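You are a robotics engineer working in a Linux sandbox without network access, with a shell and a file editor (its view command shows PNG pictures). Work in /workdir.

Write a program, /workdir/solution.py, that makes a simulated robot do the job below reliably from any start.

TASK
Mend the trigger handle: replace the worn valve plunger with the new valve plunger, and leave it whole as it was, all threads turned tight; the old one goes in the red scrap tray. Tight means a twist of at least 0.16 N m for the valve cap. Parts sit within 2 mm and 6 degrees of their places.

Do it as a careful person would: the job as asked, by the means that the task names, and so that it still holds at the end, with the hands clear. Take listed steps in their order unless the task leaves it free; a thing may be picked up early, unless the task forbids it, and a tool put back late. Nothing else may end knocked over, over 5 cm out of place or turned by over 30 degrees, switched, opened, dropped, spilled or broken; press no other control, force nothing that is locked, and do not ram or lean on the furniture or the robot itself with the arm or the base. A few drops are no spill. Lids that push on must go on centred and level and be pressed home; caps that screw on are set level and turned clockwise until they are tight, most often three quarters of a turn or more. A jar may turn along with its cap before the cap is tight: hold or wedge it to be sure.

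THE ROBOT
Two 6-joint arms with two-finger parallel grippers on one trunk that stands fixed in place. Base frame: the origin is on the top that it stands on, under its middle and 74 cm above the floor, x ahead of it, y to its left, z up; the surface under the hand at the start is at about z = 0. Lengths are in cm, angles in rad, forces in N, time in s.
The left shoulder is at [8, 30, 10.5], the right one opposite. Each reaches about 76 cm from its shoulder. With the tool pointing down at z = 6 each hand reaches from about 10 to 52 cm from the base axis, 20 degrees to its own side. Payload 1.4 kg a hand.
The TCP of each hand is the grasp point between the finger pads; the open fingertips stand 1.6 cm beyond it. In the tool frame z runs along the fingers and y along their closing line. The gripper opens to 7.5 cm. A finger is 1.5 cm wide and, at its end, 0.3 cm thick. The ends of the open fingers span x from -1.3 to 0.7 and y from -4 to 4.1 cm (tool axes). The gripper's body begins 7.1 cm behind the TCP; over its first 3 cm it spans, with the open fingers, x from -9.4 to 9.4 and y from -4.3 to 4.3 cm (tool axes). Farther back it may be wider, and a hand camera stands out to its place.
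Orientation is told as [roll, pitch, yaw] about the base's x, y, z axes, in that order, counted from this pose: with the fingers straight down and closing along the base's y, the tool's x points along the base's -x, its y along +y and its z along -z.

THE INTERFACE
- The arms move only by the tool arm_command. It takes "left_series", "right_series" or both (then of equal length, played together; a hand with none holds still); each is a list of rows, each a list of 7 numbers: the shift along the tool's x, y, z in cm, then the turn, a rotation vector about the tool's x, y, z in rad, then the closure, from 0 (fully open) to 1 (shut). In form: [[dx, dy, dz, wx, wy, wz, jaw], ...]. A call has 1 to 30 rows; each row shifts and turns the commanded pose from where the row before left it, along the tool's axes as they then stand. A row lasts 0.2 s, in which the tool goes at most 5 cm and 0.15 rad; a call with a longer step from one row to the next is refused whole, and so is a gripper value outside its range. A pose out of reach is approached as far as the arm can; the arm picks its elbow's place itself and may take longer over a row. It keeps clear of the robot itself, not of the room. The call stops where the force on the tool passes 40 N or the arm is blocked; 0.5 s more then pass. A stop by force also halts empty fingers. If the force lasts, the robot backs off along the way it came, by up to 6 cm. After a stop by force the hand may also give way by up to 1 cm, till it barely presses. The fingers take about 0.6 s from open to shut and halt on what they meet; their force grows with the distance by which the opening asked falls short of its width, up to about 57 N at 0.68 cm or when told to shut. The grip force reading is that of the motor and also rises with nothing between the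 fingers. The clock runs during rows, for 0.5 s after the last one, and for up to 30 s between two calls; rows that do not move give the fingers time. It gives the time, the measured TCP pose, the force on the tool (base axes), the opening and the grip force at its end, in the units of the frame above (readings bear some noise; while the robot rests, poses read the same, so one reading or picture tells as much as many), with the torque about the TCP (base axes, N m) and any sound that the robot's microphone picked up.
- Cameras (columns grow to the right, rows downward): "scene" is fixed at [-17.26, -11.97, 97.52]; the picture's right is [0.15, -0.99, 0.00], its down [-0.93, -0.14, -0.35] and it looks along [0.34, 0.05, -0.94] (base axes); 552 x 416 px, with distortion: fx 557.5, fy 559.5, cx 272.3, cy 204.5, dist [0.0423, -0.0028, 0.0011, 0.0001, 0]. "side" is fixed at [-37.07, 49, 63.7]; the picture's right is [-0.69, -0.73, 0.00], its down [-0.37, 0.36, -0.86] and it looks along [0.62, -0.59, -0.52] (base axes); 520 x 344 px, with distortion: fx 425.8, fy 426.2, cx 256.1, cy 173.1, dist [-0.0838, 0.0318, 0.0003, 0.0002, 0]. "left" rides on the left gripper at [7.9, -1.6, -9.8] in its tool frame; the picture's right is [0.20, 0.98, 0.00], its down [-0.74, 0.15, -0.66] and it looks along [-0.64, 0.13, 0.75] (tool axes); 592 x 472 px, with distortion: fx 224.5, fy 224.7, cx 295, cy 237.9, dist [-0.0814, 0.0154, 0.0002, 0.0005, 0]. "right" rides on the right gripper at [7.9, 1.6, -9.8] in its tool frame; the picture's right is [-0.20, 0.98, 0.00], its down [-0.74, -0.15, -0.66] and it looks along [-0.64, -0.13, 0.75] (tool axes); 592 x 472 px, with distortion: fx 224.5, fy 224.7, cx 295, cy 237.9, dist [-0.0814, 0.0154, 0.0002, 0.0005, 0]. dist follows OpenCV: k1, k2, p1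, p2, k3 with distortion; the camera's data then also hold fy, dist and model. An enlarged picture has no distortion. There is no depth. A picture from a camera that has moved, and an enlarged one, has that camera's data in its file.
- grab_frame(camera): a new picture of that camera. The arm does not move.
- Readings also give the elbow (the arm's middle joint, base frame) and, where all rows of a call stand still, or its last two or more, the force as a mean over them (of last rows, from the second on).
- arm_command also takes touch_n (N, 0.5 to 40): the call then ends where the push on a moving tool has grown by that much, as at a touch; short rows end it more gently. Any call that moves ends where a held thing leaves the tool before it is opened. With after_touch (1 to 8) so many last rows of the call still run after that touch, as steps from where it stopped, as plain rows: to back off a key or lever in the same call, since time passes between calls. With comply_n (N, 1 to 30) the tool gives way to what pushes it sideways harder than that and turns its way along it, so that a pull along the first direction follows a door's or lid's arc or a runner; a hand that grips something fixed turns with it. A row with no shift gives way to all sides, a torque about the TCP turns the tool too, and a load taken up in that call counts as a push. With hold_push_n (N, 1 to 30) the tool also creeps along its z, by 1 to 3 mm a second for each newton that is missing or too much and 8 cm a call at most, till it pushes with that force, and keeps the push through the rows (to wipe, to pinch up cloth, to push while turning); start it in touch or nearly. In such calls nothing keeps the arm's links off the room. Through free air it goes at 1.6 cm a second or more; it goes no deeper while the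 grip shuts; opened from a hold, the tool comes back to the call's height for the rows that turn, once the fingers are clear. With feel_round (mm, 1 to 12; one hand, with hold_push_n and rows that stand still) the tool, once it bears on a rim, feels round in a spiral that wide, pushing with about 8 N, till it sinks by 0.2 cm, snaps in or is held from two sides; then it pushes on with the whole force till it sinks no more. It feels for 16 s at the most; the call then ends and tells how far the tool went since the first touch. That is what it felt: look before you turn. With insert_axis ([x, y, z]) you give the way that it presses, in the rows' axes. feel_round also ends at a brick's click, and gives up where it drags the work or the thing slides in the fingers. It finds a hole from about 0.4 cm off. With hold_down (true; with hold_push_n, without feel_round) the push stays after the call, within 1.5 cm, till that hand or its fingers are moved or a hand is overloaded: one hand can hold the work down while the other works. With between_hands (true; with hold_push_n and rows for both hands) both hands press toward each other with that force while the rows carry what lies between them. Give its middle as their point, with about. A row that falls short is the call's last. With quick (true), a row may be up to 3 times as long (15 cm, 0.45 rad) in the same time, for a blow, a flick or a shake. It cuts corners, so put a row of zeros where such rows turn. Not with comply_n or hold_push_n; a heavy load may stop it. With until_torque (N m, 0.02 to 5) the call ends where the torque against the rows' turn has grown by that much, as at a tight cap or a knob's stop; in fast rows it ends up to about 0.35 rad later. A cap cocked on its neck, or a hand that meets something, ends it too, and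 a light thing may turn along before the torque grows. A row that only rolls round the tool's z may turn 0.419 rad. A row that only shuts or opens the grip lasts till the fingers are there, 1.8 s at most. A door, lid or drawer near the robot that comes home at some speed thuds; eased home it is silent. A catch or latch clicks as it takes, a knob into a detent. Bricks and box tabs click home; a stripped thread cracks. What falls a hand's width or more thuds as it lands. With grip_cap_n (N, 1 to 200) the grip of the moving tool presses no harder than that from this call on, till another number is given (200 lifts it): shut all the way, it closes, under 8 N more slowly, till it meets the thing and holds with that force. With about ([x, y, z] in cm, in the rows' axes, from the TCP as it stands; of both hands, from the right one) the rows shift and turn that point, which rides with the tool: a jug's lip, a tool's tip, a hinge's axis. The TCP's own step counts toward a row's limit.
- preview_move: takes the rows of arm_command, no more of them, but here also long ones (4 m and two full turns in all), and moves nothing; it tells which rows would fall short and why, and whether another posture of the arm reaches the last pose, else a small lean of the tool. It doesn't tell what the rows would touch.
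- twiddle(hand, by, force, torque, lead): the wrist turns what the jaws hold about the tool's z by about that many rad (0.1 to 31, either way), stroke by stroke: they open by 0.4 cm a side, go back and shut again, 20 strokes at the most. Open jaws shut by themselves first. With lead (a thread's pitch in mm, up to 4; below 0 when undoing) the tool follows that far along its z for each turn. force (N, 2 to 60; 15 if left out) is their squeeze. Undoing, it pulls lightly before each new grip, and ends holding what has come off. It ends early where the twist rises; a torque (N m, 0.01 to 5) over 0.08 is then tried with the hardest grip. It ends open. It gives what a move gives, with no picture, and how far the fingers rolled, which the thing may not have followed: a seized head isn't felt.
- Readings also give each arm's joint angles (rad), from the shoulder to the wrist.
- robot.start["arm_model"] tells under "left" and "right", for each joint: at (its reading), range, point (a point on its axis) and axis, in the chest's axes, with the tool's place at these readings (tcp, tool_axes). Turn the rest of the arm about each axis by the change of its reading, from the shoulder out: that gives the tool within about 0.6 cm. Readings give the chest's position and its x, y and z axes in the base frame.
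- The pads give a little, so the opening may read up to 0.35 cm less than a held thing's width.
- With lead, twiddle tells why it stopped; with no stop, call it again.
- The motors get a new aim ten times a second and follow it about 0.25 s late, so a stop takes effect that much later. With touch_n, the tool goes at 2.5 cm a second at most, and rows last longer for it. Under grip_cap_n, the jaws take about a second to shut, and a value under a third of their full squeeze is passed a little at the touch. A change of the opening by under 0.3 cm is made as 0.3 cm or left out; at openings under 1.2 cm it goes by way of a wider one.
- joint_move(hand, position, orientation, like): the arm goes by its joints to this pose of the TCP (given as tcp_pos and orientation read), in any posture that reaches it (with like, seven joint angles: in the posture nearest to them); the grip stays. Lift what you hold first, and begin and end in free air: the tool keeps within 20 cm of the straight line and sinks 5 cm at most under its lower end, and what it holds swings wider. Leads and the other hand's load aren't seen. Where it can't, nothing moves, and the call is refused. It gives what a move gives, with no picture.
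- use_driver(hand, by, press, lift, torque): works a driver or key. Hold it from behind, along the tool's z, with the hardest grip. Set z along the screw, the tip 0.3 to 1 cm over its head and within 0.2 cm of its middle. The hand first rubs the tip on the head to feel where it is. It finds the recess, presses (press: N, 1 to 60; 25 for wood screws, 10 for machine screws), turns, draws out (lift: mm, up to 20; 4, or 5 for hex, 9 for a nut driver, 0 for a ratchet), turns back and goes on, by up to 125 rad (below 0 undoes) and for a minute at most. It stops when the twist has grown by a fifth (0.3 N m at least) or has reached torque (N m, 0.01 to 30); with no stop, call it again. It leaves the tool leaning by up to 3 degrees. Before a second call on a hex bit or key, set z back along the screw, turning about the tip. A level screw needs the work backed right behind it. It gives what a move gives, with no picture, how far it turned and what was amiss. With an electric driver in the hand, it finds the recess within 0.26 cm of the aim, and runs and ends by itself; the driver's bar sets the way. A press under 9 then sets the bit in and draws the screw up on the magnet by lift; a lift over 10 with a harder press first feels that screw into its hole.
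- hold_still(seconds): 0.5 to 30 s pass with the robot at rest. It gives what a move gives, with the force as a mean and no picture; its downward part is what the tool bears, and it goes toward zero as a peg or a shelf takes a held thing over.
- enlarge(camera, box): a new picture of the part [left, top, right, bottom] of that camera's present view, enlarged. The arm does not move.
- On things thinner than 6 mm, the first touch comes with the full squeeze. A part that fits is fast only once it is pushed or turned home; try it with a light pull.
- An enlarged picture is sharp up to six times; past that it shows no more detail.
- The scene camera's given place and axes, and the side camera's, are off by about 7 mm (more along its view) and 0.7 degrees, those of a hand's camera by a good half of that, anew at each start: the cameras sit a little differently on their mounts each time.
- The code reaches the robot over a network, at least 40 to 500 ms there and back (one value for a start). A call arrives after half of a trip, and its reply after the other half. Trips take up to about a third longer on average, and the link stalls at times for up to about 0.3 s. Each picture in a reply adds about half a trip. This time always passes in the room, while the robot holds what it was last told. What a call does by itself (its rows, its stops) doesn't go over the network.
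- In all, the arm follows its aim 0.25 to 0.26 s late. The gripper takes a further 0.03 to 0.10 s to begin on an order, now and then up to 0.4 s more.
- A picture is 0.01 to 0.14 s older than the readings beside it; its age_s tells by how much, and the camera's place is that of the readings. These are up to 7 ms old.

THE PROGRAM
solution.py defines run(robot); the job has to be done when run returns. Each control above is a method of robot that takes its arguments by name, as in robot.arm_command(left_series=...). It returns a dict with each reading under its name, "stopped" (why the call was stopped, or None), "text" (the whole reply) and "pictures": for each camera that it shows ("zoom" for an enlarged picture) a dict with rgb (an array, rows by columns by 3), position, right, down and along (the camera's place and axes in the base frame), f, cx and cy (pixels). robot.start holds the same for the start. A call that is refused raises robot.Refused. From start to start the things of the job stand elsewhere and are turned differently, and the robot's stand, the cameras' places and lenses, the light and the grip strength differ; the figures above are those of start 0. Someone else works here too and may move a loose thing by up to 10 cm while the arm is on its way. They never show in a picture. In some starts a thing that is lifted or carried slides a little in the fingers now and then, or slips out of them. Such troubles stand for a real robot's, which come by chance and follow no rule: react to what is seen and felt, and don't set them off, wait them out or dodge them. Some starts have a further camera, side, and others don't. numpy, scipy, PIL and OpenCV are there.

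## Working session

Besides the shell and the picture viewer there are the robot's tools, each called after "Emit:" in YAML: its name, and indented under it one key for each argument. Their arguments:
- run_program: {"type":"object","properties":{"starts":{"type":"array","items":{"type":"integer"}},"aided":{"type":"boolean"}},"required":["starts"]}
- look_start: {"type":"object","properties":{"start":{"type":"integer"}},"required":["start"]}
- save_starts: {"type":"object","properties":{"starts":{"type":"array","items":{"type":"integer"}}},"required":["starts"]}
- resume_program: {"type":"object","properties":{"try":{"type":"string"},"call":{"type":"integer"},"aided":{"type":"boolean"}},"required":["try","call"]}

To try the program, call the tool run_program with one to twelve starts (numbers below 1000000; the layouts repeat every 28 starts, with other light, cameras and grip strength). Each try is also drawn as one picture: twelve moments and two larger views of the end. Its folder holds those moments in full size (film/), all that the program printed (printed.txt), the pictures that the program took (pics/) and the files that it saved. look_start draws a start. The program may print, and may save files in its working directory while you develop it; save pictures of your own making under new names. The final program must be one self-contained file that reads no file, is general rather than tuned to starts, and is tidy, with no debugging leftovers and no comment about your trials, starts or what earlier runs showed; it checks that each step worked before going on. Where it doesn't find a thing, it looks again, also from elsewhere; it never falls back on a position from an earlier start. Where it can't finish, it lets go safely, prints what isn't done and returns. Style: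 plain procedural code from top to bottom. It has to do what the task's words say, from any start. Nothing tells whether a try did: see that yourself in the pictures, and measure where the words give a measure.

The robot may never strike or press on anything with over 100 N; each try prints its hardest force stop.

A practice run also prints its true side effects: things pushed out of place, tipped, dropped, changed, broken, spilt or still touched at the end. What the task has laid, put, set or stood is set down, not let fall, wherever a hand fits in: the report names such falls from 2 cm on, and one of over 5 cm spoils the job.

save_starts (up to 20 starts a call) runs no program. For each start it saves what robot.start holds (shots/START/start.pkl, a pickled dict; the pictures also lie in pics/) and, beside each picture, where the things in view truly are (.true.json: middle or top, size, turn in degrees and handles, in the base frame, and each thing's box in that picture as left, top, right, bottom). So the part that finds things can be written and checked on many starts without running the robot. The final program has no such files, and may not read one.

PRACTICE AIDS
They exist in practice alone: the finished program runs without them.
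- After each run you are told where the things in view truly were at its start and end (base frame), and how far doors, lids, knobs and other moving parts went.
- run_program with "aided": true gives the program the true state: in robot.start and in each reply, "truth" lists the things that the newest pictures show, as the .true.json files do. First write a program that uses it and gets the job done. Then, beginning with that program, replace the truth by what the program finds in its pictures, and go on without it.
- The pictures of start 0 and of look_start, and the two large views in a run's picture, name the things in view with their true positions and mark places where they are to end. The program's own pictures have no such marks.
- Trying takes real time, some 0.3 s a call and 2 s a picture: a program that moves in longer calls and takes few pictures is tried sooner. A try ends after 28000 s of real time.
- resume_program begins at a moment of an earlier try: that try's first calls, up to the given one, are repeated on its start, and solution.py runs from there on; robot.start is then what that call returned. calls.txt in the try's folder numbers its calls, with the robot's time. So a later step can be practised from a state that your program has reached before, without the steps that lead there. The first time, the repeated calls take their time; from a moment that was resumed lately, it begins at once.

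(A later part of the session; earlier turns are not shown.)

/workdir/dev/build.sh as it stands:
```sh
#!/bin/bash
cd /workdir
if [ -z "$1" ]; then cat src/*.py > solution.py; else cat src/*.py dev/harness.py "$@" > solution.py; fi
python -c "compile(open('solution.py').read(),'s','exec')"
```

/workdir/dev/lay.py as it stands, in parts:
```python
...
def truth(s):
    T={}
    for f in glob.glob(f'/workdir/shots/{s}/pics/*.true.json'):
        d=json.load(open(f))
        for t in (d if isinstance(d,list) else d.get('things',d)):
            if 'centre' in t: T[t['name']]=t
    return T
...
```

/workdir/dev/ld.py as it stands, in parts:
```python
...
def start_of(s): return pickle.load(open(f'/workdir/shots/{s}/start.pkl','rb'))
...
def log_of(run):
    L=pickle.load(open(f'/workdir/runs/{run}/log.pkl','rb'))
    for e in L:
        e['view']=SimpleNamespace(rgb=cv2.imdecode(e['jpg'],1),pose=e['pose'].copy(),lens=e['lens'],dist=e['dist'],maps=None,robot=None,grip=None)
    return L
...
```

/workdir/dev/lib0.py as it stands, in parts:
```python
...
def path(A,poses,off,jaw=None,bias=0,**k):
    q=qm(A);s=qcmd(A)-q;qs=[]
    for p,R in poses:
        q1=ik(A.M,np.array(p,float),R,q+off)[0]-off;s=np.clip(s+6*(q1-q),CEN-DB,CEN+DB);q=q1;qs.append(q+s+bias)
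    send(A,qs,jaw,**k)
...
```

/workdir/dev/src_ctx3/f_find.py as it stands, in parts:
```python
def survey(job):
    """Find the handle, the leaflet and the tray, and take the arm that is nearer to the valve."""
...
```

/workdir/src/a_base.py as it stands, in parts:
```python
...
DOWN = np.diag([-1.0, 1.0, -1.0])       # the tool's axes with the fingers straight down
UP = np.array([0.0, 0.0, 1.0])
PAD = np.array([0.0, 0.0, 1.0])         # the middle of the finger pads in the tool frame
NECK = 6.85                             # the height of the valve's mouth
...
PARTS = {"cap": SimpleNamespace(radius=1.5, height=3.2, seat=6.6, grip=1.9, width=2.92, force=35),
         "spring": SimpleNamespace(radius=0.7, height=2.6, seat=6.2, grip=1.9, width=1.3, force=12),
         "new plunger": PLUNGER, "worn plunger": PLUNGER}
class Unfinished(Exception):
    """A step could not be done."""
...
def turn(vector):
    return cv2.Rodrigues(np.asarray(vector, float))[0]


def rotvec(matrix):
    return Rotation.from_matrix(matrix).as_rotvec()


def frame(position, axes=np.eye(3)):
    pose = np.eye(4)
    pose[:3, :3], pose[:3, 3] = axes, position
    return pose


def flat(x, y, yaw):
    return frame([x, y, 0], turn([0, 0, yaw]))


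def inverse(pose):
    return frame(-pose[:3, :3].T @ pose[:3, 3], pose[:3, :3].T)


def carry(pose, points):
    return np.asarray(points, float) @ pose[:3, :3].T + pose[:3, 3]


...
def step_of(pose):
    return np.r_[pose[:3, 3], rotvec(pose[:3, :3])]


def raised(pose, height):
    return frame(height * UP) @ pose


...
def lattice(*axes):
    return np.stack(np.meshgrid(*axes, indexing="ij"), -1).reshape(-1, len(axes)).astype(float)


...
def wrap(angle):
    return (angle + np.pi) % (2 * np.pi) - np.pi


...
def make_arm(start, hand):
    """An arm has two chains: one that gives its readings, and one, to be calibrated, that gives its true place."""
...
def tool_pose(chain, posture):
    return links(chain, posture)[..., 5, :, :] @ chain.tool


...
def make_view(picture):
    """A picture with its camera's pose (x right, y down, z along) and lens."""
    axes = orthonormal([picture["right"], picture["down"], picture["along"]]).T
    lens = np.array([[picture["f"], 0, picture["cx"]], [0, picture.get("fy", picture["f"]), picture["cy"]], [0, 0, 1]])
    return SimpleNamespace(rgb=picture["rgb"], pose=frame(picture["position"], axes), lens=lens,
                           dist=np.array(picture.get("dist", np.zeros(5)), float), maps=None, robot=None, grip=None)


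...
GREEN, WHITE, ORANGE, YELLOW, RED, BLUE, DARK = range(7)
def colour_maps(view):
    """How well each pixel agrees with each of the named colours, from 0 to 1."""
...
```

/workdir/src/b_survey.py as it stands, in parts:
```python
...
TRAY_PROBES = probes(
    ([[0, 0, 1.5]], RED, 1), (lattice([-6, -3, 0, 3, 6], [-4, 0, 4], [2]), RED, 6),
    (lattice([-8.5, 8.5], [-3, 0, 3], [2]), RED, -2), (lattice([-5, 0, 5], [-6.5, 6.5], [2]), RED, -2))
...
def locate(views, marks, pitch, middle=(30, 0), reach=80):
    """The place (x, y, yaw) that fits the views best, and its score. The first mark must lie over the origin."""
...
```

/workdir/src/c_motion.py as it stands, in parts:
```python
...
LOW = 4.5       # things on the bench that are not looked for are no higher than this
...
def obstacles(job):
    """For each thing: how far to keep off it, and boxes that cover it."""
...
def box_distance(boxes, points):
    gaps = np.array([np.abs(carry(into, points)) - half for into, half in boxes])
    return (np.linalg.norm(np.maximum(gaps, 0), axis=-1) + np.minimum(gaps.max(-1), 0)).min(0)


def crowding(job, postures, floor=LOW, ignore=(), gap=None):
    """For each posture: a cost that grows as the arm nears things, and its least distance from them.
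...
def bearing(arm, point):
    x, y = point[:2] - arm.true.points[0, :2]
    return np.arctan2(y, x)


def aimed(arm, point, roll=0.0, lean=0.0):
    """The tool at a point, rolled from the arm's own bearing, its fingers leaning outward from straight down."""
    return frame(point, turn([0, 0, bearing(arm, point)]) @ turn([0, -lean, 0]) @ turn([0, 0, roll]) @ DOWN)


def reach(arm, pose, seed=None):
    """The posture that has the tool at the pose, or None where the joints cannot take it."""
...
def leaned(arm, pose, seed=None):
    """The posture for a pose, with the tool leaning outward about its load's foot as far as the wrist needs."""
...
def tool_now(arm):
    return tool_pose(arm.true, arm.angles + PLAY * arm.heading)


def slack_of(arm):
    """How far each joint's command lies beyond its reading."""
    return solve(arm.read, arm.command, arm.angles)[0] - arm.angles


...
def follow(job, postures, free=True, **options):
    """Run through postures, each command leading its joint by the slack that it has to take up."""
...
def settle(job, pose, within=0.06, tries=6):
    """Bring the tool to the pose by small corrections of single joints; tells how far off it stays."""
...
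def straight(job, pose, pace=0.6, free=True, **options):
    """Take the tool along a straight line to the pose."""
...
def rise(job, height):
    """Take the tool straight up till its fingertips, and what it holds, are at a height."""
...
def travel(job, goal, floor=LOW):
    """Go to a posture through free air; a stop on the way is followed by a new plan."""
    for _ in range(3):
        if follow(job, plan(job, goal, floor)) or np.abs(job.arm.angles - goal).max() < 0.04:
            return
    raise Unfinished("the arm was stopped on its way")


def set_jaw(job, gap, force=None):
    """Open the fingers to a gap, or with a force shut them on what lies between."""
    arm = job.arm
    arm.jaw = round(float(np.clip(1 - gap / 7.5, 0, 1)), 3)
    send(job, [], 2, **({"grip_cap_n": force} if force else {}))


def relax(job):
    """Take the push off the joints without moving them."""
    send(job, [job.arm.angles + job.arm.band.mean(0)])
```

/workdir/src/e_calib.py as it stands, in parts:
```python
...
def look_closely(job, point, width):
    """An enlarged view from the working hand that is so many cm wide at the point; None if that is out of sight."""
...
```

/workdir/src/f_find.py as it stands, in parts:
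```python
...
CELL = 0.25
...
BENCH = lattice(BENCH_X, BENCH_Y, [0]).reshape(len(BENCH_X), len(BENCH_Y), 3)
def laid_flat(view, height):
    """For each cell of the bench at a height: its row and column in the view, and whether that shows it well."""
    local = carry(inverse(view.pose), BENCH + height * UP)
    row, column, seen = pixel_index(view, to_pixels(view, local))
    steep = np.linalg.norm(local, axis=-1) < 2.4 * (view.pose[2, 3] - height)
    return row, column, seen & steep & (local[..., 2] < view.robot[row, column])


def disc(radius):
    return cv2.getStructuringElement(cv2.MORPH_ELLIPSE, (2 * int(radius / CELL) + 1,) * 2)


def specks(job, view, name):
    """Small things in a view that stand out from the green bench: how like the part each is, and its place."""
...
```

```bash
cd /workdir; cat >> src/f_find.py <<'E'


def stances(job, hold, spot, lift, ignore, floor=0.0):
    """The ways to have a part upright at a spot and lifted over it, as (cost, the part's pose), the best first."""
    arm, found = job.arm, []
    for roll in np.linspace(-1.6, 1.6, 17):
        pose = frame(spot, turn([0, 0, bearing(arm, spot) + roll]))
        tool = pose @ inverse(hold)
        low = reach(arm, tool)
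        high = None if low is None else leaned(arm, raised(tool, lift), low)
        if high is not None:
            cost, room = crowding(job, [low, high], floor, ignore)
            lean = np.linalg.norm(rotvec(tool[:3, :3].T @ tool_pose(arm.true, high)[:3, :3]))
            if room.min() > 0:
                found.append((cost.sum() + 0.1 * roll ** 2 + (lean if spot[2] < 1 else 20 * lean), pose))
    return sorted(found, key=lambda stance: stance[0])


def hold_of(name, lean):
    """A part's pose in the tool frame when the fingers, leaning so far from straight down, grip it."""
    return inverse(frame(PARTS[name].grip * UP, turn([0, -lean, 0]) @ DOWN) @ frame(-PAD))


def lookout(job, spot, height=11):
    """Go where the hand's camera has a spot on the bench in sight; False where there is no such place."""
    arm, options = job.arm, []
    for roll, back, lean in lattice([0, -0.7, 0.7, -1.4, 1.4], [0, 4, 10], [0, 0.3]):
        ahead = turn([0, 0, bearing(arm, spot) + roll])[:, 0]
        posture = leaned(arm, aimed(arm, spot * [1, 1, 0] + height * UP - back * ahead, roll, lean))
        if posture is not None:
            cost, room = crowding(job, posture)
            if room[0] > 0.5:
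                options.append((cost[0] + 0.2 * roll ** 2 + 0.1 * back + lean, posture))
    if options:
        travel(job, min(options, key=lambda option: option[0])[1])
    return bool(options)


def see_part(job, name, guess, spread, lowest=0.0):
    """A part's pose from an enlarged view, where it is within the spreads (x, y, z, two tilts) of the guess."""
    view = look_closely(job, carry(guess, PARTS[name].height / 2 * UP), 6.5 + 4 * spread[0])
    fit = view and fit_part(view, name, guess, np.array(spread), lowest)
    return fit.pose if fit else None


def sight(job, name):
    """Look for a part on the bench near its noted place, and note where it stands; False if it does not."""
    spot = job.places[name][:3, 3]
    pose = see_part(job, name, frame(spot), [0.4, 0.4, 0.25, 0.02, 0.02])
    if pose is None:
        view = look(job)
        job.views.append(view)
        near = [speck for speck in specks(job, view, name) if np.linalg.norm(speck[1] - spot) < 12]
        for _, place in sorted(near, key=lambda speck: -speck[0])[:2]:
            if pose is None:
                pose = see_part(job, name, frame(place), [0.6, 0.6, 0.3, 0.02, 0.02])
    if pose is not None:
        job.places[name] = frame(pose[:3, 3])
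    return pose is not None


def likeliest(job, name, ruled_out):
    """The place that the views together make likeliest for a part, with its score."""
    for view in job.views:
        if name not in view.specks:
            view.specks[name] = specks(job, view, name)
    found = [speck for view in job.views for speck in view.specks[name]]
    best = 0, None
    for _, place in found:
        near = np.array([(likeness, *other) for likeness, other in found if np.linalg.norm(other - place) < 2.5])
        score = np.linalg.norm(near[:, 0])
        if score > best[0] and all(np.linalg.norm(place - other) > 3 for other in ruled_out):
            best = score, np.average(near[:, 1:], 0, near[:, 0])
    return best


def sweep_spots(job, first):
    """Spots from which the hand's camera covers the bench within the arm's reach, those near the first one first."""
    foot = job.arm.true.points[0] * [1, 1, 0]
    spots = [foot + radius * turn([0, 0, angle])[:, 0]
             for radius, count in ((14, 4), (28, 6), (42, 7)) for angle in np.linspace(-1.4, 1.4, count)]
    return sorted(spots, key=lambda spot: np.linalg.norm(spot - first))


def search(job, name):
    """Find a part on the bench: go and look where the views suggest it, and take more views where they do not."""
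    last = job.places.pop(name, job.places["handle"])[:3, 3]
    ruled_out, spots = [], sweep_spots(job, last)
    while len(ruled_out) < 12:
        score, place = likeliest(job, name, ruled_out)
        if score > (0.55 if spots else 0.2):
            job.places[name] = frame(place)
            if lookout(job, place) and sight(job, name):
                return
            ruled_out.append(place)
            del job.places[name]
        elif not spots:
            break
        elif lookout(job, spots.pop(0), 15):
            job.views += [look(job, camera) for camera in [job.arm.hand, *job.cameras[:len(spots) % 2]]]
    raise Unfinished(f"the {name} was not found")


def fresh_views(job):
    job.views = [look(job, camera) for camera in [job.arm.hand, *job.cameras]]


def find_tray(job):
    """Note where the tray stands now, from new views; more are taken as long as they do not show it."""
    spots = sweep_spots(job, job.places.get("tray", job.places["handle"])[:3, 3])
    while True:
        fresh_views(job)
        place, score = locate(job.views, TRAY_PROBES, 2)
        if score > 0.5:
            job.places["tray"] = flat(*place)
            return
        while spots and not lookout(job, spots[0], 15):
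            del spots[0]
        if not spots:
            raise Unfinished("the scrap tray was not found")
        del spots[0]


def bare_spots(job):
    """Places on the bench with nothing but green to be seen round them, the handiest first."""
    bare = np.zeros(BENCH.shape[:2], bool)
    for view in job.views:
        row, column, seen = laid_flat(view, 0)
        bare |= seen & (colour_maps(view)[row, column, GREEN] > 0.3)
    bare = cv2.morphologyEx(bare.astype(np.uint8), cv2.MORPH_CLOSE, disc(0.3))
    room = cv2.distanceTransform(bare, cv2.DIST_L2, 5)[::8, ::8].ravel() * CELL
    spots = BENCH[::8, ::8].reshape(-1, 3)
    for name, (_, boxes) in obstacles(job).items():
        room = np.minimum(room, box_distance(boxes, spots) - (2 if name in PARTS or name == "leaflet" else 0))
    radius = np.linalg.norm(spots - job.arm.true.points[0] * [1, 1, 0], axis=1)
    cost = 0.05 * np.linalg.norm(spots - job.places["handle"][:3, 3], axis=1) + 0.08 * np.abs(radius - 23)
    cost += 0.5 * np.maximum(6 - room, 0)
    order = np.argsort(cost)
    return spots[order[(room[order] > 3) & (radius[order] < 38)]]
E
cat > src/g_parts.py <<'E'


# ---------------------------------------------------------------- taking and setting down

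CARRY = LOW + 0.8       # the height at which a part's foot crosses the bench


def seat_of(job, name):
    return job.valve + PARTS[name].seat * UP


def lift_of(job, name):
    """How far a part has to rise from its seat to be clear of what stays in the valve."""
    below = [PARTS[other].seat + PARTS[other].height for other in job.stack if other != name]
    return max([NECK + 0.3] + below) + 0.7 - PARTS[name].seat


def valve_stances(job, name, hold):
    return stances(job, hold, seat_of(job, name), lift_of(job, name), ["valve"])


def choose_grip(job, name):
    """The part's pose and its hold in the hand that leave the arm the most room, there and at the valve."""
    options = []
    for lean in (0, 0.15, -0.15, 0.3, 0.45, 0.6):
        hold = hold_of(name, lean)
        at_valve = valve_stances(job, name, hold)
        here = at_valve if name in job.stack else stances(job, hold, job.places[name][:3, 3], CARRY, [name])
        if here and at_valve:
            options.append((here[0][0] + at_valve[0][0] + 4 * abs(lean), here[0][1], hold))
            if options[-1][0] < 0.6:
                break
    if not options:
        raise Unfinished(f"the {name} is out of the hand's reach")
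    return min(options, key=lambda option: option[0])[1:]


def check_hold(job, spread=1.0):
    """See how the part sits in the fingers."""
    arm = job.arm
    pose = see_part(job, arm.held, tool_now(arm) @ arm.hold, spread * np.array([0.2, 0.07, 0.2, 0.015, 0.07]))
    if pose is not None:
        hold = inverse(tool_now(arm)) @ pose
        arm.hold = hold @ frame([0, 0, 0], turn(-rotvec(arm.hold[:3, :3].T @ hold[:3, :3]) * UP))
    return pose is not None


def close_on(job, name, pose, lift):
    """Shut the fingers on a part that stands at a pose, and lift it; False if they did not get it."""
    arm, part = job.arm, PARTS[name]
    set_jaw(job, 0, part.force)
    if abs(arm.gap - part.width) > 0.3:
        set_jaw(job, part.width + 2.2)
        straight(job, raised(tool_now(arm), lift))
        return False
    arm.held, arm.hold = name, inverse(tool_now(arm)) @ pose
    arm.hold[1, 3] = 0
    job.places.pop(name, None)
    job.stack = [other for other in job.stack if other != name]
    straight(job, raised(tool_now(arm), lift), 0.4)
    check_hold(job)
    return True


def take_from_bench(job, name):
    arm, part = job.arm, PARTS[name]
    set_jaw(job, part.width + 2.4)
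    for _ in range(6):
        if name not in job.places:
            search(job, name)
        pose, hold = choose_grip(job, name)
        travel(job, leaned(arm, raised(pose @ inverse(hold), CARRY)))
        for height in (1.2, 0):
            if not sight(job, name):
                rise(job, CARRY)
                fresh_views(job)
                search(job, name)
                break
            if np.linalg.norm(job.places[name][:3, 3] - pose[:3, 3]) > 0.5 + height:
                rise(job, CARRY)
                break
            pose[:3, 3] = job.places[name][:3, 3]
            straight(job, raised(pose @ inverse(hold), height))
        else:
            if settle(job, pose @ inverse(hold), 0.08) < 0.4 and close_on(job, name, pose, CARRY):
                return
            rise(job, CARRY)
    raise Unfinished(f"the {name} could not be picked up")


def take_from_valve(job, name):
    arm, lift = job.arm, lift_of(job, name)
    set_jaw(job, PARTS[name].width + 2.2)
    for _ in range(3):
        pose, hold = choose_grip(job, name)
        tool = pose @ inverse(hold)
        travel(job, leaned(arm, raised(tool, lift)))
        straight(job, tool)
        settle(job, tool)
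        if close_on(job, name, pose, lift):
            return
    raise Unfinished(f"the {name} could not be drawn out")


def lower(job, tool, start, end, pace=0.3):
    """Feel the way straight down from one height over a pose to another; tells the height at which the tool rests."""
    for height in np.linspace(start, end, 2 + int((start - end) / pace))[1:]:
        straight(job, raised(tool, height), free=False)
        left = tool_now(job.arm)[2, 3] - tool[2, 3]
        if left - height > 0.4:
            break
    return left


def let_go(job, lift):
    """Open the fingers without a jerk, and rise."""
    arm = job.arm
    relax(job)
    width, arm.held = arm.gap, None
    set_jaw(job, width + 2)
    straight(job, raised(tool_now(arm), lift))


def crowded(job, spot):
    """Whether the hand's camera shows anything but the bench round a spot."""
    view = look(job)
    job.views.append(view)
    row, column, seen = laid_flat(view, 0)
    near = seen & (np.linalg.norm(BENCH - spot, axis=-1) < 2.8)
    return (colour_maps(view)[row, column, GREEN][near] < 0.2).sum() * CELL ** 2 > 1.0


def park(job, name):
    """Stand the held part on a bare place of the bench."""
    arm, tried = job.arm, []
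    for spot in bare_spots(job):
        if len(tried) > 30 or any(np.linalg.norm(spot - other) < 3.5 for other in tried):
            continue
        tried.append(spot)
        ways = stances(job, arm.hold, spot, CARRY, [])
        if not ways or ways[0][0] > 0.3 + 0.1 * len(tried):
            continue
        pose = ways[0][1]
        travel(job, leaned(arm, raised(pose @ inverse(arm.hold), CARRY)))
        if crowded(job, spot):
            continue
        check_hold(job)
        tool = pose @ inverse(arm.hold)
        straight(job, raised(tool, 0.7))
        settle(job, raised(tool, 0.7), 0.15, 2)
        lower(job, tool, 0.7, -0.7)
        job.places[name] = frame((tool_now(arm) @ arm.hold)[:3, 3])
        let_go(job, CARRY)
        return
    raise Unfinished(f"there is no bare place for the {name}")


def tray_stance(job):
    """A tool pose that has the held part's foot on the tray's floor, well inside its rim."""
    arm, options = job.arm, []
    for spot in carry(job.places["tray"], lattice([-2.5, 0, 2.5], [-1, 0, 1], [0.4])):
        for roll in (0, -0.5, 0.5, -1, 1):
            tool = frame(spot, turn([0, 0, bearing(arm, spot) + roll])) @ inverse(arm.hold)
            postures = [leaned(arm, raised(tool, lift)) for lift in (0, CARRY)]
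            if all(posture is not None for posture in postures):
                pose = tool_pose(arm.true, postures[0])
                lean = np.linalg.norm(rotvec(tool[:3, :3].T @ pose[:3, :3]))
                off_middle = np.linalg.norm(spot - job.places["tray"][:3, 3])
                options.append((crowding(job, postures, 0)[0].sum() + 3 * lean + 0.1 * (off_middle + roll ** 2), pose))
    if not options:
        raise Unfinished("the scrap tray is out of the hand's reach")
    return min(options, key=lambda option: option[0])[1]


def scrap(job, name):
    """Set the held part down in the tray."""
    arm = job.arm
    for _ in range(4):
        tool = tray_stance(job)
        travel(job, leaned(arm, raised(tool, CARRY + 1)))
        find_tray(job)
        foot = carry(inverse(job.places["tray"]) @ tool @ arm.hold, [0, 0, 0])
        if (np.abs(foot[:2]) < [4, 2.3]).all():
            straight(job, raised(tool, 1.2))
            lower(job, tool, 1.2, -1.5, 0.4)
            let_go(job, CARRY)
            return
    raise Unfinished("the scrap tray did not stay in its place")


def stir(job, tool, height):
    """Slide the held part round on what it has met, bearing lightly, till it sinks; tells the tool's height."""
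    for radius in (0.15, 0.3):
        circle = [frame([radius * np.cos(angle), radius * np.sin(angle), height - 0.45]) @ tool
                  for angle in np.arange(9) * np.pi / 4]
        postures = [leaned(job.arm, pose, job.arm.angles) for pose in [*circle, raised(tool, height - 0.45)]]
        follow(job, [posture for posture in postures if posture is not None], free=False)
        left = lower(job, tool, height - 0.45, height - 0.7)
        if left < height - 0.4:
            break
    return left


def insert(job, name):
    """Lower the held part into its seat in the valve."""
    arm, lift = job.arm, lift_of(job, name)
    for _ in range(4):
        ways = valve_stances(job, name, arm.hold)
        if not ways:
            raise Unfinished(f"the hand cannot bring the {name} upright to the valve")
        pose = ways[0][1]
        travel(job, leaned(arm, raised(pose @ inverse(arm.hold), lift)))
        check_hold(job)
        tool = pose @ inverse(arm.hold)
        straight(job, raised(tool, lift - 0.4))
        settle(job, raised(tool, lift - 0.4), 0.05)
        height = lower(job, tool, lift - 0.4, -0.4)
        for _ in range(2):
            if height > 0.35:
                sunk = stir(job, tool, height)
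                if sunk > height - 0.4:
                    break
                height = lower(job, tool, sunk, -0.4)
        if height <= 0.35:
            job.stack.append(name)
            let_go(job, lift)
            return
        straight(job, raised(tool, lift))
    raise Unfinished(f"the {name} would not go into its seat")
E
cat > src/h_cap.py <<'E'


# ---------------------------------------------------------------- turning the cap

PITCH = 0.2 / (2 * np.pi)       # how far the cap rises for each rad
TIGHT_SEAT = 6.0                # the height of the cap's foot when it is screwed home


def on_cap(job, foot, roll):
    """The tool's pose on the cap, whose foot is at a height."""
    spot = job.valve + foot * UP
    return frame(spot, turn([0, 0, bearing(job.arm, spot) + roll])) @ inverse(hold_of("cap", 0))


def stroke_range(job):
    """The longest run of rolls through which the hand is free to turn the cap."""
    rolls, best, run_of = np.linspace(-1.5, 1.5, 21), [], []
    for roll in rolls:
        posture = reach(job.arm, on_cap(job, TIGHT_SEAT, roll))
        free = posture is not None and crowding(job, posture, ignore=["valve"], gap=5)[1][0] > 0.3
        run_of = run_of + [roll] if free else []
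        best = max(best, run_of, key=len)
    if len(best) < 5:
        raise Unfinished("the hand has no room to turn the cap")
    return best[0], best[-1]


def roll_round(job, foot, start, end, lead=0.0, **options):
    """Roll the tool round the valve's axis, rising with the thread if it has a lead."""
    postures = [job.arm.angles]
    for roll in np.linspace(start, end, 2 + int(abs(end - start) / 0.13))[1:]:
        postures.append(leaned(job.arm, on_cap(job, foot + lead * (roll - start), roll), postures[-1]))
    return follow(job, postures[1:], not lead, **options)


def grip_cap(job, foot, roll, force):
    settle(job, on_cap(job, foot, roll), 0.12, 3)
    set_jaw(job, 0, force)
    if abs(job.arm.gap - PARTS["cap"].width) > 0.35:
        set_jaw(job, 5)
        raise Unfinished("the fingers did not get hold of the cap")


def come_to_cap(job, foot, roll):
    set_jaw(job, 5)
    travel(job, leaned(job.arm, raised(on_cap(job, foot, roll), 2.8)))
    straight(job, on_cap(job, foot, roll))


def unscrew(job):
    """Turn the cap back, stroke by stroke, till a light pull lifts it; ends with the cap in the hand."""
    arm, (first, last), cap = job.arm, stroke_range(job), PARTS["cap"]
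    turned, foot = 0.0, TIGHT_SEAT
    come_to_cap(job, foot, first)
    while turned < 45:
        grip_cap(job, foot, first, 45 if turned == 0 else cap.force)
        roll_round(job, foot, first, last, PITCH)
        turned += last - first
        foot = min(TIGHT_SEAT + PITCH * turned, cap.seat)
        before = tool_now(arm)
        straight(job, raised(before, 1.0), free=False)
        if tool_now(arm)[2, 3] - before[2, 3] > 0.6 and abs(arm.gap - cap.width) < 0.35:
            arm.held, arm.hold = "cap", hold_of("cap", 0)
            job.stack.remove("cap")
            straight(job, raised(on_cap(job, cap.seat, last), lift_of(job, "cap")), 0.4)
            check_hold(job)
            return
        straight(job, on_cap(job, foot, last), free=False)
        set_jaw(job, 4.8)
        roll_round(job, foot, last, first)
    raise Unfinished("the cap did not come off")


def screw_down(job):
    """Turn the cap clockwise till the wrist has to wind up against it."""
    arm, (last, first) = job.arm, stroke_range(job)
    turned, foot = 0.0, PARTS["cap"].seat
    come_to_cap(job, foot, first)
    while turned < 45:
        grip_cap(job, foot, first, 32)
        rolls = np.linspace(first, last, 2 + int((first - last) / 0.55))
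        for start, end in zip(rolls, rolls[1:]):
            roll_round(job, foot - 0.1, start, end, PITCH)
            turned += start - end
            foot = max(PARTS["cap"].seat - PITCH * turned, TIGHT_SEAT)
            if abs(slack_of(arm)[5]) > 0.055:
                let_go(job, 3.5)
                return turned
        set_jaw(job, 4.8)
        roll_round(job, foot, last, first)
    raise Unfinished("the cap did not get tight")
E
cat > src/i_run.py <<'E'


# ---------------------------------------------------------------- the job

def make_job(robot):
    start = robot.start
    return SimpleNamespace(robot=robot, arm=make_arm(start, "right"), other=make_arm(start, "left"), places={},
                           stack=["worn plunger", "spring", "cap"], shift=np.eye(4), views=[],
                           cameras=[name for name in ("scene", "side") if name in start["pictures"]])


def mend(job):
    survey(job)
    calibrate(job)
    job.valve = job.places["handle"][:3, 3]
    search(job, "new plunger")
    unscrew(job)
    park(job, "cap")
    take_from_valve(job, "spring")
    park(job, "spring")
    if "tray" not in job.places:
        find_tray(job)
    take_from_valve(job, "worn plunger")
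    scrap(job, "worn plunger")
    for name in ("new plunger", "spring", "cap"):
        take_from_bench(job, name)
        insert(job, name)
    screw_down(job)
    rise(job, 14)


def run(robot):
    job = make_job(robot)
    try:
        mend(job)
    except Unfinished as trouble:
        print("Not done:", trouble)
E
sed -i 's/maps=None, robot=None, grip=None)/maps=None, robot=None, grip=None,\n                           specks={})/' src/a_base.py
cat > dev/harness.py <<'E'


# ================= development harness =================
import pickle,time,traceback,sys,functools
np.set_printoptions(precision=2,suppress=True,linewidth=220)
LOG=[];DEV=SimpleNamespace(truth={},now={},clock=0,job=None,tag='',calls=0,depth=0,stack=[])
class Spy:
    def __init__(s,robot): s._r=robot;s.start=robot.start;s.Refused=robot.Refused;s.see(robot.start)
    def see(s,r):
        DEV.clock=r.get('clock',DEV.clock);DEV.reply=r
        if 'truth' in r and r.get('pictures'):
            DEV.now={t['name']:t for t in r['truth'] if 'centre' in t};DEV.truth.update(DEV.now)
        if r is not s.start:
            ex=[l for l in r['text'].split('\n') if l and not l.startswith(('left','right','chest','clock','truth'))]
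            if ex and not r.get('pictures'): print('   !!',DEV.clock,DEV.calls,ex)
    def __getattr__(s,k):
        def f(**a):
            r=getattr(s._r,k)(**a);DEV.calls+=1;s.see(r);return r
        return f
def P(*a): print(f'[{DEV.clock:.0f}s c{DEV.calls}]'+' '*len(DEV.stack),*a)
def brief(x):
    if isinstance(x,np.ndarray) and x.shape==(4,4): return f'{x[:3,3]} tilt{np.degrees(x[:2,2]).round(1)}'
    if isinstance(x,(float,np.floating)): return f'{x:.2f}'
    if isinstance(x,(tuple,list)): return '('+', '.join(brief(y) for y in x)+')'
    return str(x)
def state(job):
    a=job.arm;t=tool_now(a)
    return f'tcp {brief(t)} slack {(slack_of(a)*1e3).round().astype(int)} gap {a.gap}'+(f' foot {brief(t@a.hold)}' if a.held else '')
TN={'cap':'valve cap','spring':'valve spring','new plunger':'new valve plunger','worn plunger':'worn valve plunger'}
def true_of(name):
    t=DEV.now.get(TN[name]);return f"TRUE {t['centre']} tilt {t.get('tilt')} z {t.get('foot_top_z')}" if t else ''
_look=look
def look(job,camera=None,box=None):
    v=_look(job,camera,box);a=job.arm
    LOG.append(dict(tag='/'.join(DEV.stack),cam=camera or a.hand,box=box,jpg=cv2.imencode('.png',v.rgb)[1],pose=v.pose.copy(),lens=v.lens,dist=v.dist,angles=a.angles.copy(),heading=a.heading.copy(),slack=slack_of(a),tcp=a.tcp.copy(),true=a.true,camera=a.camera,gap=a.gap,held=a.held,hold=a.hold,truth=DEV.now,clock=DEV.clock,call=DEV.calls,places=dict(job.places),stack=list(job.stack),tool=tool_now(a)))
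    return v
_fit_part=fit_part
def fit_part(view,name,guess,spread,lowest=0.0):
    f=_fit_part(view,name,guess,spread,lowest);LOG[-1].setdefault('fits',[]).append(dict(name=name,guess=guess,spread=spread,lowest=lowest,fit=f))
    P('fit',name,f'share {f.share:.2f} n {f.fitting} at {brief(f.pose)} d {(f.pose-guess)[:3,3]}' if f else 'NONE',true_of(name));return f
def trace(name,show_state=False,enter=False):
    fn=globals()[name]
    def w(job,*a,**k):
        DEV.job=job;args=' '.join(brief(x) for x in a if not(isinstance(x,np.ndarray) and x.shape in((4,4),(6,))))
        if enter: P('>',name,args);snap(job)
        DEV.stack.append(name)
        try: r=fn(job,*a,**k)
        finally: DEV.stack.pop()
        P(name,args,'->',brief(r),state(job) if show_state else '');return r
    globals()[name]=w
def snap(job):
    d={k:v for k,v in vars(job).items() if k!='robot'}
    d['views']=[SimpleNamespace(**{**vars(v),'maps':None}) for v in job.views]
    pickle.dump(d,open(f'job_{DEV.calls}.pkl','wb'))
for _n in('search','unscrew','park','take_from_valve','take_from_bench','scrap','insert','screw_down'):
    if _n in globals(): trace(_n,enter=True)
for _n in('settle','lower','stir','close_on','travel','roll_round'): trace(_n,True)
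for _n in('lookout','sight','crowded','stroke_range'): trace(_n)
_cal=calibrate
def calibrate(job):
    DEV.stack.append('cal');P({k:step_of(v)[[0,1,5]] for k,v in job.places.items()});_cal(job);DEV.stack.pop();a=job.arm
    P('cal',a.hand,np.degrees(a.read.zero-a.true.zero).round(1),'H',step_of(job.places['handle'])[[0,1,5]],getattr(job,'misses',np.zeros(0)).round(1),true_of('cap'))
_run=run
def run(robot):
    try: _run(Spy(robot))
    except Exception: traceback.print_exc(file=sys.stdout)
    pickle.dump(LOG,open('log.pkl','wb'));P('END')
E
echo > dev/none.py; dev/build.sh dev/none.py; sed -i 's/maps=None,robot=None,grip=None)/maps=None,robot=None,grip=None,specks={})/' dev/ld.py
cat > dev/t30.py <<'E'
import sys;sys.path.insert(0,'/workdir/dev')
from ld import *
for s in range(28):
    t0=time.time();st=start_of(s);job=make_job(SimpleNamespace(start=st));T=TR(s)
    c=T['valve cap'];job.places['handle']=flat(*c['centre'][:2],np.radians(c['yaw']))
    for k,n in(('leaflet','leaflet'),('tray','red scrap tray')): job.places[k]=flat(*T[n]['centre'][:2],np.radians(T[n]['yaw']))
    job.places['new plunger']=frame([*T['new valve plunger']['centre'][:2],0])
    if c['centre'][1]>0: job.arm,job.other=job.other,job.arm
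    job.valve=job.places['handle'][:3,3];a=job.arm;out=[s,np.round(stroke_range(job),2)]
    def g(n):
        try:
            p,h=choose_grip(job,n);return f"{n[:4]} roll {wrap(step_of(p)[5]-bearing(a,p[:3,3])):.1f} lean {np.arccos(-h[2,2]):.2f}"
        except Unfinished as e: return str(e)
    a.gap=3.2;job.stack=['worn plunger'];out.append(g('worn plunger'));job.stack=[];out.append(g('new plunger'))
    a.held='worn plunger';a.hold=hold_of('worn plunger',0);a.gap=.8
    try: t=tray_stance(job);out.append(f'tray lean {np.arccos(-t[2,2]):.2f}')
    except Unfinished as e: out.append(str(e))
    print(*out,round(time.time()-t0,1))
E
python dev/t30.py
```

```text
0 [-1.5  1.5] worn roll -0.2 lean 0.00 new  roll 0.0 lean 0.00 tray lean 0.00 0.3
1 [-1.5  1.5] worn roll -0.2 lean 0.00 new  roll 0.0 lean 0.00 tray lean 0.00 0.3
2 [-1.5  1.5] worn roll 0.2 lean 0.00 new  roll 0.0 lean 0.00 tray lean 0.00 0.4
3 [-1.5  1.5] worn roll 0.2 lean 0.00 new  roll -0.4 lean 0.00 tray lean nan 0.4
4 [-1.5  1.5] worn roll -0.2 lean 0.00 new  roll 0.0 lean 0.00 tray lean 0.00 0.4
5 [-1.5  1.5] worn roll 0.2 lean 0.00 new  roll 1.2 lean 0.15 tray lean 0.00 1.3
6 [-1.5  1.5] worn roll -0.2 lean 0.00 new  roll 0.4 lean 0.00 tray lean 0.00 0.4
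7 [-1.5  1.5] worn roll 0.0 lean 0.00 new  roll 0.0 lean 0.00 tray lean 0.20 3.5
8 [-1.5  1.5] worn roll 0.2 lean 0.00 new  roll -0.6 lean 0.00 tray lean 0.00 0.4
9 [-1.5  1.5] worn roll -0.2 lean 0.00 new  roll -1.0 lean 0.00 tray lean 0.00 0.4
10 [-1.5  1.5] worn roll -0.2 lean 0.00 new  roll 0.0 lean 0.00 tray lean 0.00 0.9
11 [-1.5  1.5] worn roll 0.2 lean 0.00 new  roll 0.0 lean 0.00 tray lean 0.00 0.4
12 [0.15 1.5 ] worn roll 0.0 lean 0.45 new  roll -0.6 lean 0.00 tray lean 0.48 5.0
13 [-1.5  1.5] worn roll 0.0 lean 0.00 new  roll 0.0 lean 0.00 tray lean 0.26 3.3
14 [-1.5  1.5] worn roll 0.2 lean 0.00 new  roll 0.8 lean 0.00 tray lean 0.00 0.4
15 [-1.5  1.5] worn roll 0.2 lean 0.00 new  roll 0.0 lean 0.00 tray lean 0.00 1.7
16 [-1.5  1.5] worn roll 0.6 lean 0.00 new  roll -0.4 lean 0.00 tray lean 0.26 3.5
17 [-1.5  1.5] worn roll 0.2 lean 0.00 new  roll 0.2 lean 0.00 tray lean 0.00 0.4
18 [-1.5  1.5] worn roll 0.0 lean 0.00 new  roll -1.0 lean 0.00 tray lean 0.00 0.4
19 [-1.5  1.5] worn roll -0.2 lean 0.00 new  roll 0.8 lean 0.00 tray lean 0.00 0.4
20 [-1.5  1.5] worn roll 0.2 lean 0.00 new  roll 0.0 lean 0.00 tray lean 0.00 0.4
21 [-1.5  1.5] worn roll -0.2 lean 0.00 new  roll 0.0 lean 0.00 tray lean 0.00 0.3
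22 [-1.5  1.5] worn roll 0.2 lean 0.00 new  roll 0.0 lean 0.00 tray lean 0.00 0.4
23 [-1.5  1.5] worn roll 0.2 lean 0.00 new  roll 0.0 lean 0.00 tray lean 0.00 1.5
24 [-1.5  1.5] worn roll -0.2 lean 0.00 new  roll -0.4 lean 0.00 tray lean 0.00 0.6
25 [-1.5  1.5] worn roll 0.2 lean 0.00 new  roll 0.0 lean 0.00 tray lean 0.00 0.4
26 [-1.5  1.5] worn roll 0.2 lean 0.00 new  roll 1.6 lean 0.00 tray lean 0.00 1.0
27 [-1.5  1.5] worn roll 0.2 lean 0.00 new  roll 0.0 lean 0.00 tray lean 0.00 0.4/workdir/dev/t30.py:16: RuntimeWarning: invalid value encountered in arccos
  try: t=tray_stance(job);out.append(f'tray lean {np.arccos(-t[2,2]):.2f}')
```

Emit:
run_program:
  starts: [0,22,13]
  aided: true

```text
start 0: the program ran to its end; ended at 198 s after 84 calls; force stops 0; side effects: th cap is still touched; picture: runs/013_start0/film.png
truly, at the start (base frame, cm): new valve plunger middle [22.5, -24.8, 2.3], turned 138.0 degrees; valve cap middle [14.5, -20.0, 7.6], turned -90.0 degrees; red scrap tray top [17.3, 8.9, 0.4], turned -115.0 degrees; leaflet middle [40.9, -11.7, 13.3], turned -81.0 degrees; spares board middle [12.0, -43.5, 0.8], turned -90.0 degrees; red scrap tray middle [17.3, 8.9, 1.5], turned -115.0 degrees
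truly, at the end (base frame, cm): new valve plunger middle [22.5, -24.8, 2.3], turned 138.0 degrees; valve spring middle [14.5, -20.0, 7.5], turned -90.0 degrees; valve cap middle [34.1, -41.5, 6.9], turned 151.0 degrees; worn valve plunger middle [14.5, -20.0, 6.3], turned -90.0 degrees; red scrap tray top [17.3, 8.9, 0.4], turned -115.0 degrees; spares board middle [12.0, -43.5, 0.8], turned -90.0 degrees; leaflet middle [40.9, -11.7, 13.3], turned -81.0 degrees; plain trigger housing middle [46.9, -70.9, 2.3], turned -91.0 degrees; red scrap tray middle [17.3, 8.9, 1.5], turned -115.0 degrees; returns bench stock tray middle [50.0, -71.0, 2.3], turned -89.0 degrees; plain trigger housing middle [53.1, -70.8, 2.3], turned -86.0 degrees
3  17 -11  20] gap 4.8
[110s c48]  settle 0.12 3 -> 0.10 tcp [ 14.31 -19.75   9.27] tilt[-0.2  0.2] slack [ -4  -8  13  17 -11  20] gap 4.8
[117s c50]  roll_round 6.38 -1.50 1.50 0.03 -> True tcp [ 14.33 -19.94   9.36] tilt[-0.2 -0.4] slack [  7 -11  13  12  12 -28] gap 2.89
[126s c54]  roll_round 6.48 1.50 -1.50 -> True tcp [ 14.18 -19.75   9.38] tilt[-0.3  0.2] slack [ -8  -4  11  14 -10  15] gap 4.8
[128s c56]  settle 0.12 3 -> 0.03 tcp [ 14.37 -19.82   9.34] tilt[-0.1 -0.1] slack [  4  -3 -21   5   3  -3] gap 4.8
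[135s c58]  roll_round 6.48 -1.50 1.50 0.03 -> True tcp [ 14.35 -19.95   9.46] tilt[-0.3 -0.6] slack [  9 -12  15   8  14 -27] gap 2.89
[144s c62]  roll_round 6.57 1.50 -1.50 -> True tcp [ 14.21 -19.55   9.49] tilt[-0.5  0.2] slack [-17 -11  15  15 -10   9] gap 4.8
[147s c65]  settle 0.12 3 -> 0.17 tcp [ 14.41 -19.66   9.49] tilt[ 0.1 -0. ] slack [ -2   3 -20   3   0  -6] gap 4.8
[155s c67]  roll_round 6.57 -1.50 1.50 0.03 -> True tcp [ 14.4  -19.98   9.65] tilt[ 0.1 -0.1] slack [  4  -7  14   9  11 -26] gap 2.89
[158s c70]  fit cap share 0.50 n 51 at [ 14.29 -19.64   9.31] tilt[ 2.1 -1.9] d [-0.14  0.12 -0.08] TRUE [14.5, -19.9, 10.9] tilt 1 z [9.2, 12.5]
[158s c70] unscrew  -> None 
[158s c70] > park cap
[166s c71]  travel  -> None tcp [21.9  -7.91  8.28] tilt[-2.   2.1] slack [ -8   9 -20 -15 -20  15] gap 2.89 foot [21.94 -7.91  5.29] tilt[-0.1  0. ]
[166s c72]  crowded [22. -8.  0.] -> True 
[173s c73]  travel  -> None tcp [  9.86 -54.     8.38] tilt[-3.  -0.1] slack [  0  17  10 -15  12 -16] gap 2.89 foot [  9.88 -53.99   5.4 ] tilt[-0.   0.3]
[173s c74]  crowded [ 10. -54.   0.] -> True 
[175s c75]  travel  -> None tcp [ 23.97 -50.17   8.26] tilt[-2.1 -1.4] slack [ 10  18 -23 -10 -10 -11] gap 2.89 foot [ 24.   -50.13   5.28] tilt[-0.6 -0.1]
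[175s c76]  crowded [ 24. -50.   0.] -> True 
[177s c77]  travel  -> None tcp [ 13.83 -53.94   8.17] tilt[-3.3  0.1] slack [  0 -15  12  13  13  15] gap 2.89 foot [ 13.84 -53.88   5.18] tilt[ 0.2 -0.5]
[177s c78]  crowded [ 14. -54.   0.] -> True 
[187s c80]  travel  -> None tcp [ -2.24 -23.92   8.39] tilt[-2.5 -2.1] slack [  5  -5  12  -9 -11  -5] gap 2.89 foot [ -2.29 -23.86   5.4 ] tilt[ 0.8 -0.5]
[187s c81]  crowded [ -2. -24.   0.] -> True 
[198s c83]  travel  -> None tcp [ 34.1  -41.88   8.36] tilt[1.7 2.8] slack [ -1  19 -25 -10 -14  14] gap 2.89 foot [ 34.14 -41.91   5.37] tilt[-0.5 -0. ]
[198s c84]  crowded [ 34. -42.   0.] -> True 
Not done: there is no bare place for the cap
[198s c84] END

start 22: the program ran to its end; ended at 209 s after 82 calls; force stops 0; side effects: th cap is still touched; picture: runs/013_start22/film.png
truly, at the start (base frame, cm): new valve plunger middle [22.1, 18.3, 2.3], turned 93.0 degrees; valve cap middle [14.5, 20.0, 7.6], turned -90.0 degrees; red scrap tray top [10.9, 48.0, 0.4], turned -99.0 degrees; leaflet middle [40.4, 25.1, 13.3], turned -90.0 degrees; plain trigger housing middle [46.9, -30.9, 2.3], turned -91.0 degrees; returns bench stock tray middle [50.0, -31.0, 2.3], turned -89.0 degrees; plain trigger housing middle [53.1, -30.8, 2.3], turned -86.0 degrees; red scrap tray middle [10.9, 48.0, 1.5], turned -99.0 degrees; spares board middle [12.0, -3.5, 0.8], turned -90.0 degrees
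truly, at the end (base frame, cm): new valve plunger middle [22.1, 18.3, 2.3], turned 93.0 degrees; valve spring middle [14.5, 20.1, 7.5], turned -88.0 degrees; valve cap middle [24.4, 55.6, 7.2], turned 113.0 degrees; worn valve plunger middle [14.5, 20.0, 6.3], turned -90.0 degrees; red scrap tray top [10.9, 48.0, 0.4], turned -99.0 degrees; plain trigger housing middle [46.9, -30.9, 2.3], turned -91.0 degrees; returns bench stock tray middle [50.0, -31.0, 2.3], turned -89.0 degrees; plain trigger housing middle [53.1, -30.8, 2.3], turned -86.0 degrees; red scrap tray middle [10.9, 48.0, 1.5], turned -99.0 degrees; leaflet middle [40.4, 25.1, 13.3], turned -90.0 degrees; spares board middle [12.0, -3.5, 0.8], turned -90.0 degrees
t[-0.3  0.1] slack [  7 -14  20   7  -9 -22] gap 4.79
[115s c47]  roll_round 6.29 -1.50 1.50 0.03 -> True tcp [14.32 19.83  9.35] tilt[0.3 0.1] slack [-7 -9 21  7 11 20] gap 2.92
[125s c51]  roll_round 6.38 1.50 -1.50 -> True tcp [14.32 19.97  9.21] tilt[-0.  -0.1] slack [  6  -7  13   9 -10 -16] gap 4.79
[129s c54]  settle 0.12 3 -> 0.11 tcp [14.3  19.85  9.19] tilt[-0.1 -0.1] slack [ 2 -7 12  2  0 -1] gap 4.79
[137s c56]  roll_round 6.38 -1.50 1.50 0.03 -> True tcp [14.38 19.94  9.28] tilt[0.3 0.2] slack [-1 -8 10 14  9 37] gap 2.88
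[147s c60]  roll_round 6.48 1.50 -1.50 -> True tcp [14.41 19.8   9.35] tilt[-0.2 -0.2] slack [ 11 -11  14  12  -7 -14] gap 4.79
[147s c60]  settle 0.12 3 -> 0.09 tcp [14.41 19.8   9.35] tilt[-0.2 -0.2] slack [ 11 -11  14  12  -7 -14] gap 4.79
[155s c62]  roll_round 6.48 -1.50 1.50 0.03 -> True tcp [14.37 19.88  9.47] tilt[0.2 0.3] slack [ -7 -13  16  11   9  27] gap 2.88
[166s c66]  roll_round 6.57 1.50 -1.50 -> True tcp [14.35 19.85  9.48] tilt[-0.4  0.1] slack [ 14 -16  18   9  -6 -18] gap 4.79
[166s c66]  settle 0.12 3 -> 0.01 tcp [14.35 19.85  9.48] tilt[-0.4  0.1] slack [ 14 -16  18   9  -6 -18] gap 4.79
[174s c68]  roll_round 6.57 -1.50 1.50 0.03 -> True tcp [14.32 19.82  9.52] tilt[0.3 0.3] slack [-13 -13  15  11   8  12] gap 2.92
[177s c71]  fit cap share 0.51 n 56 at [14.46 19.83  9.55] tilt[-0.4 -1.5] d [0.04 0.12 0.01] TRUE [14.6, 19.8, 11.2] tilt 2 z [9.5, 12.8]
[177s c71] unscrew  -> None 
[177s c71] > park cap
[183s c72]  travel  -> None tcp [23.52 52.06  8.06] tilt[-0.2  0.4] slack [ -2  14 -24 -12 -15  15] gap 2.88 foot [23.39 52.11  5.17] tilt[ 1.5 -0.7]
[183s c73]  crowded [24. 52.  0.] -> True 
[186s c74]  travel  -> None tcp [23.81 37.97  8.1 ] tilt[ 0.4 -1. ] slack [ 10 -17  14   9 -17  -6] gap 2.88 foot [23.76 38.02  5.21] tilt[ 0.4 -0.1]
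[186s c75]  crowded [24. 38.  0.] -> True 
[194s c76]  travel  -> None tcp [17.74  1.81  8.19] tilt[-1.6  0.2] slack [  4  10 -18 -10  -9 -18] gap 2.84 foot [17.78  1.78  5.3 ] tilt[0.3 0.2]
[194s c77]  crowded [18.  2.  0.] -> True 
[197s c78]  travel  -> None tcp [22.09 -4.02  8.36] tilt[-0.6  0.8] slack [  8  14 -15  11  21 -17] gap 2.84 foot [22.1  -4.1   5.47] tilt[0.1 0.5]
[197s c79]  crowded [22. -4.  0.] -> True 
[208s c81]  travel  -> None tcp [24.35 55.79  8.24] tilt[ 1.2 -0.1] slack [-11  17 -19  -8 -18  14] gap 2.84 foot [24.3  55.82  5.34] tilt[ 0.  -0.3]
[208s c82]  crowded [24. 56.  0.] -> True 
Not done: there is no bare place for the cap
[208s c82] END

start 13: the program ran to its end; ended at 208 s after 82 calls; force stops 0; side effects: th cap is still touched; picture: runs/013_start13/film.png
truly, at the start (base frame, cm): new valve plunger middle [45.1, -22.8, 2.3], turned -139.0 degrees; valve cap middle [39.2, -24.4, 7.6], turned 135.0 degrees; red scrap tray top [60.5, -31.2, 0.4], turned 98.0 degrees; red scrap tray middle [60.5, -31.2, 1.5], turned 98.0 degrees; leaflet middle [24.3, -55.1, 13.3], turned 140.0 degrees; spares board middle [24.4, -6.0, 0.8], turned 135.0 degrees
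truly, at the end (base frame, cm): new valve plunger middle [45.1, -22.8, 2.3], turned -139.0 degrees; valve spring middle [39.3, -24.4, 7.5], turned 134.0 degrees; valve cap middle [41.9, -40.1, 7.1], turned 69.0 degrees; worn valve plunger middle [39.2, -24.4, 6.3], turned 134.0 degrees; red scrap tray top [60.5, -31.2, 0.4], turned 98.0 degrees; red scrap tray middle [60.5, -31.2, 1.5], turned 98.0 degrees; leaflet middle [24.3, -55.1, 13.3], turned 140.0 degrees; spares board middle [24.4, -6.0, 0.8], turned 135.0 degrees
.50 0.03 -> True tcp [ 39.18 -24.22   9.39] tilt[0.1 0.5] slack [ 14 -23  15 -12  -6 -26] gap 2.91
[138s c57]  roll_round 6.48 1.50 -1.50 -> True tcp [ 39.21 -24.07   9.38] tilt[ 0.  -0.2] slack [ -8 -28  21 -17  10  22] gap 4.82
[138s c57]  settle 0.12 3 -> 0.09 tcp [ 39.21 -24.07   9.38] tilt[ 0.  -0.2] slack [ -8 -28  21 -17  10  22] gap 4.82
[146s c59]  roll_round 6.48 -1.50 1.50 0.03 -> True tcp [ 39.18 -24.2    9.48] tilt[-0.   0.5] slack [ 15 -30  24 -16  -5 -35] gap 2.9
[156s c63]  roll_round 6.57 1.50 -1.50 -> True tcp [ 39.2  -24.16   9.49] tilt[-0.1 -0.2] slack [ -5 -33  28 -21  10  26] gap 4.78
[156s c63]  settle 0.12 3 -> 0.07 tcp [ 39.2  -24.16   9.49] tilt[-0.1 -0.2] slack [ -5 -33  28 -21  10  26] gap 4.78
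[164s c65]  roll_round 6.57 -1.50 1.50 0.03 -> True tcp [ 39.17 -24.13   9.5 ] tilt[0.2 0.5] slack [ 11 -27  19  -7  -6 -20] gap 2.9
[167s c68]  fit cap share 0.65 n 64 at [ 39.22 -24.12   9.51] tilt[ 0.6 -0.9] d [-0.03  0.05  0.04] TRUE [39.4, -24.3, 11.1] tilt 0 z [9.5, 12.7]
[167s c68] unscrew  -> None 
[167s c68] > park cap
[173s c69]  travel  -> None tcp [11.6  -8.11  8.28] tilt[-0.4 -0.6] slack [  1 -20  16 -17  11  19] gap 2.9 foot [11.57 -8.08  5.42] tilt[ 0.5 -0.3]
[173s c70]  crowded [12. -8.  0.] -> True 
[181s c71]  travel  -> None tcp [ 37.74 -39.65   7.77] tilt[-0.8  1.1] slack [ -8  23 -37 -11 -15  14] gap 2.9 foot [ 37.72 -39.66   4.91] tilt[ 0.6 -0.2]
[181s c72]  crowded [ 38. -40.   0.] -> True 
[186s c73]  travel  -> None tcp [38.63 -9.86  8.25] tilt[-0.3  0.6] slack [  6   7  -4 -15 -15  13] gap 2.9 foot [38.66 -9.85  5.39] tilt[-0.5 -0.1]
[186s c74]  crowded [ 38. -10.   0.] -> True 
[189s c75]  travel  -> None tcp [16.01 -4.14  8.19] tilt[-1.3 -0.4] slack [  8 -21  20 -22  -9 -12] gap 2.9 foot [16.   -4.14  5.33] tilt[0.4 0.2]
[189s c76]  crowded [16. -4.  0.] -> True 
[193s c77]  travel  -> None tcp [ 29.86 -24.12   8.07] tilt[-1.1  0.4] slack [ -3  10  18 -23 -17 -10] gap 2.9 foot [ 29.85 -24.13   5.21] tilt[0.4 0.2]
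[193s c78]  crowded [ 30. -24.   0.] -> True 
[200s c79]  travel  -> None tcp [ 37.9  -43.76   8.41] tilt[ 0. -1.] slack [ -8  19 -19   7  12 -24] gap 2.9 foot [ 37.89 -43.75   5.55] tilt[-0.1  0. ]
[200s c80]  crowded [ 38. -44.   0.] -> True 
[207s c81]  travel  -> None tcp [ 41.93 -39.77   8.26] tilt[-0.4  0.9] slack [ -9  20 -21  10 -13  17] gap 2.88 foot [ 41.94 -39.78   5.41] tilt[ 0.1 -0. ]
[207s c82]  crowded [ 42. -40.   0.] -> True 
Not done: there is no bare place for the cap
[207s c82] END
```

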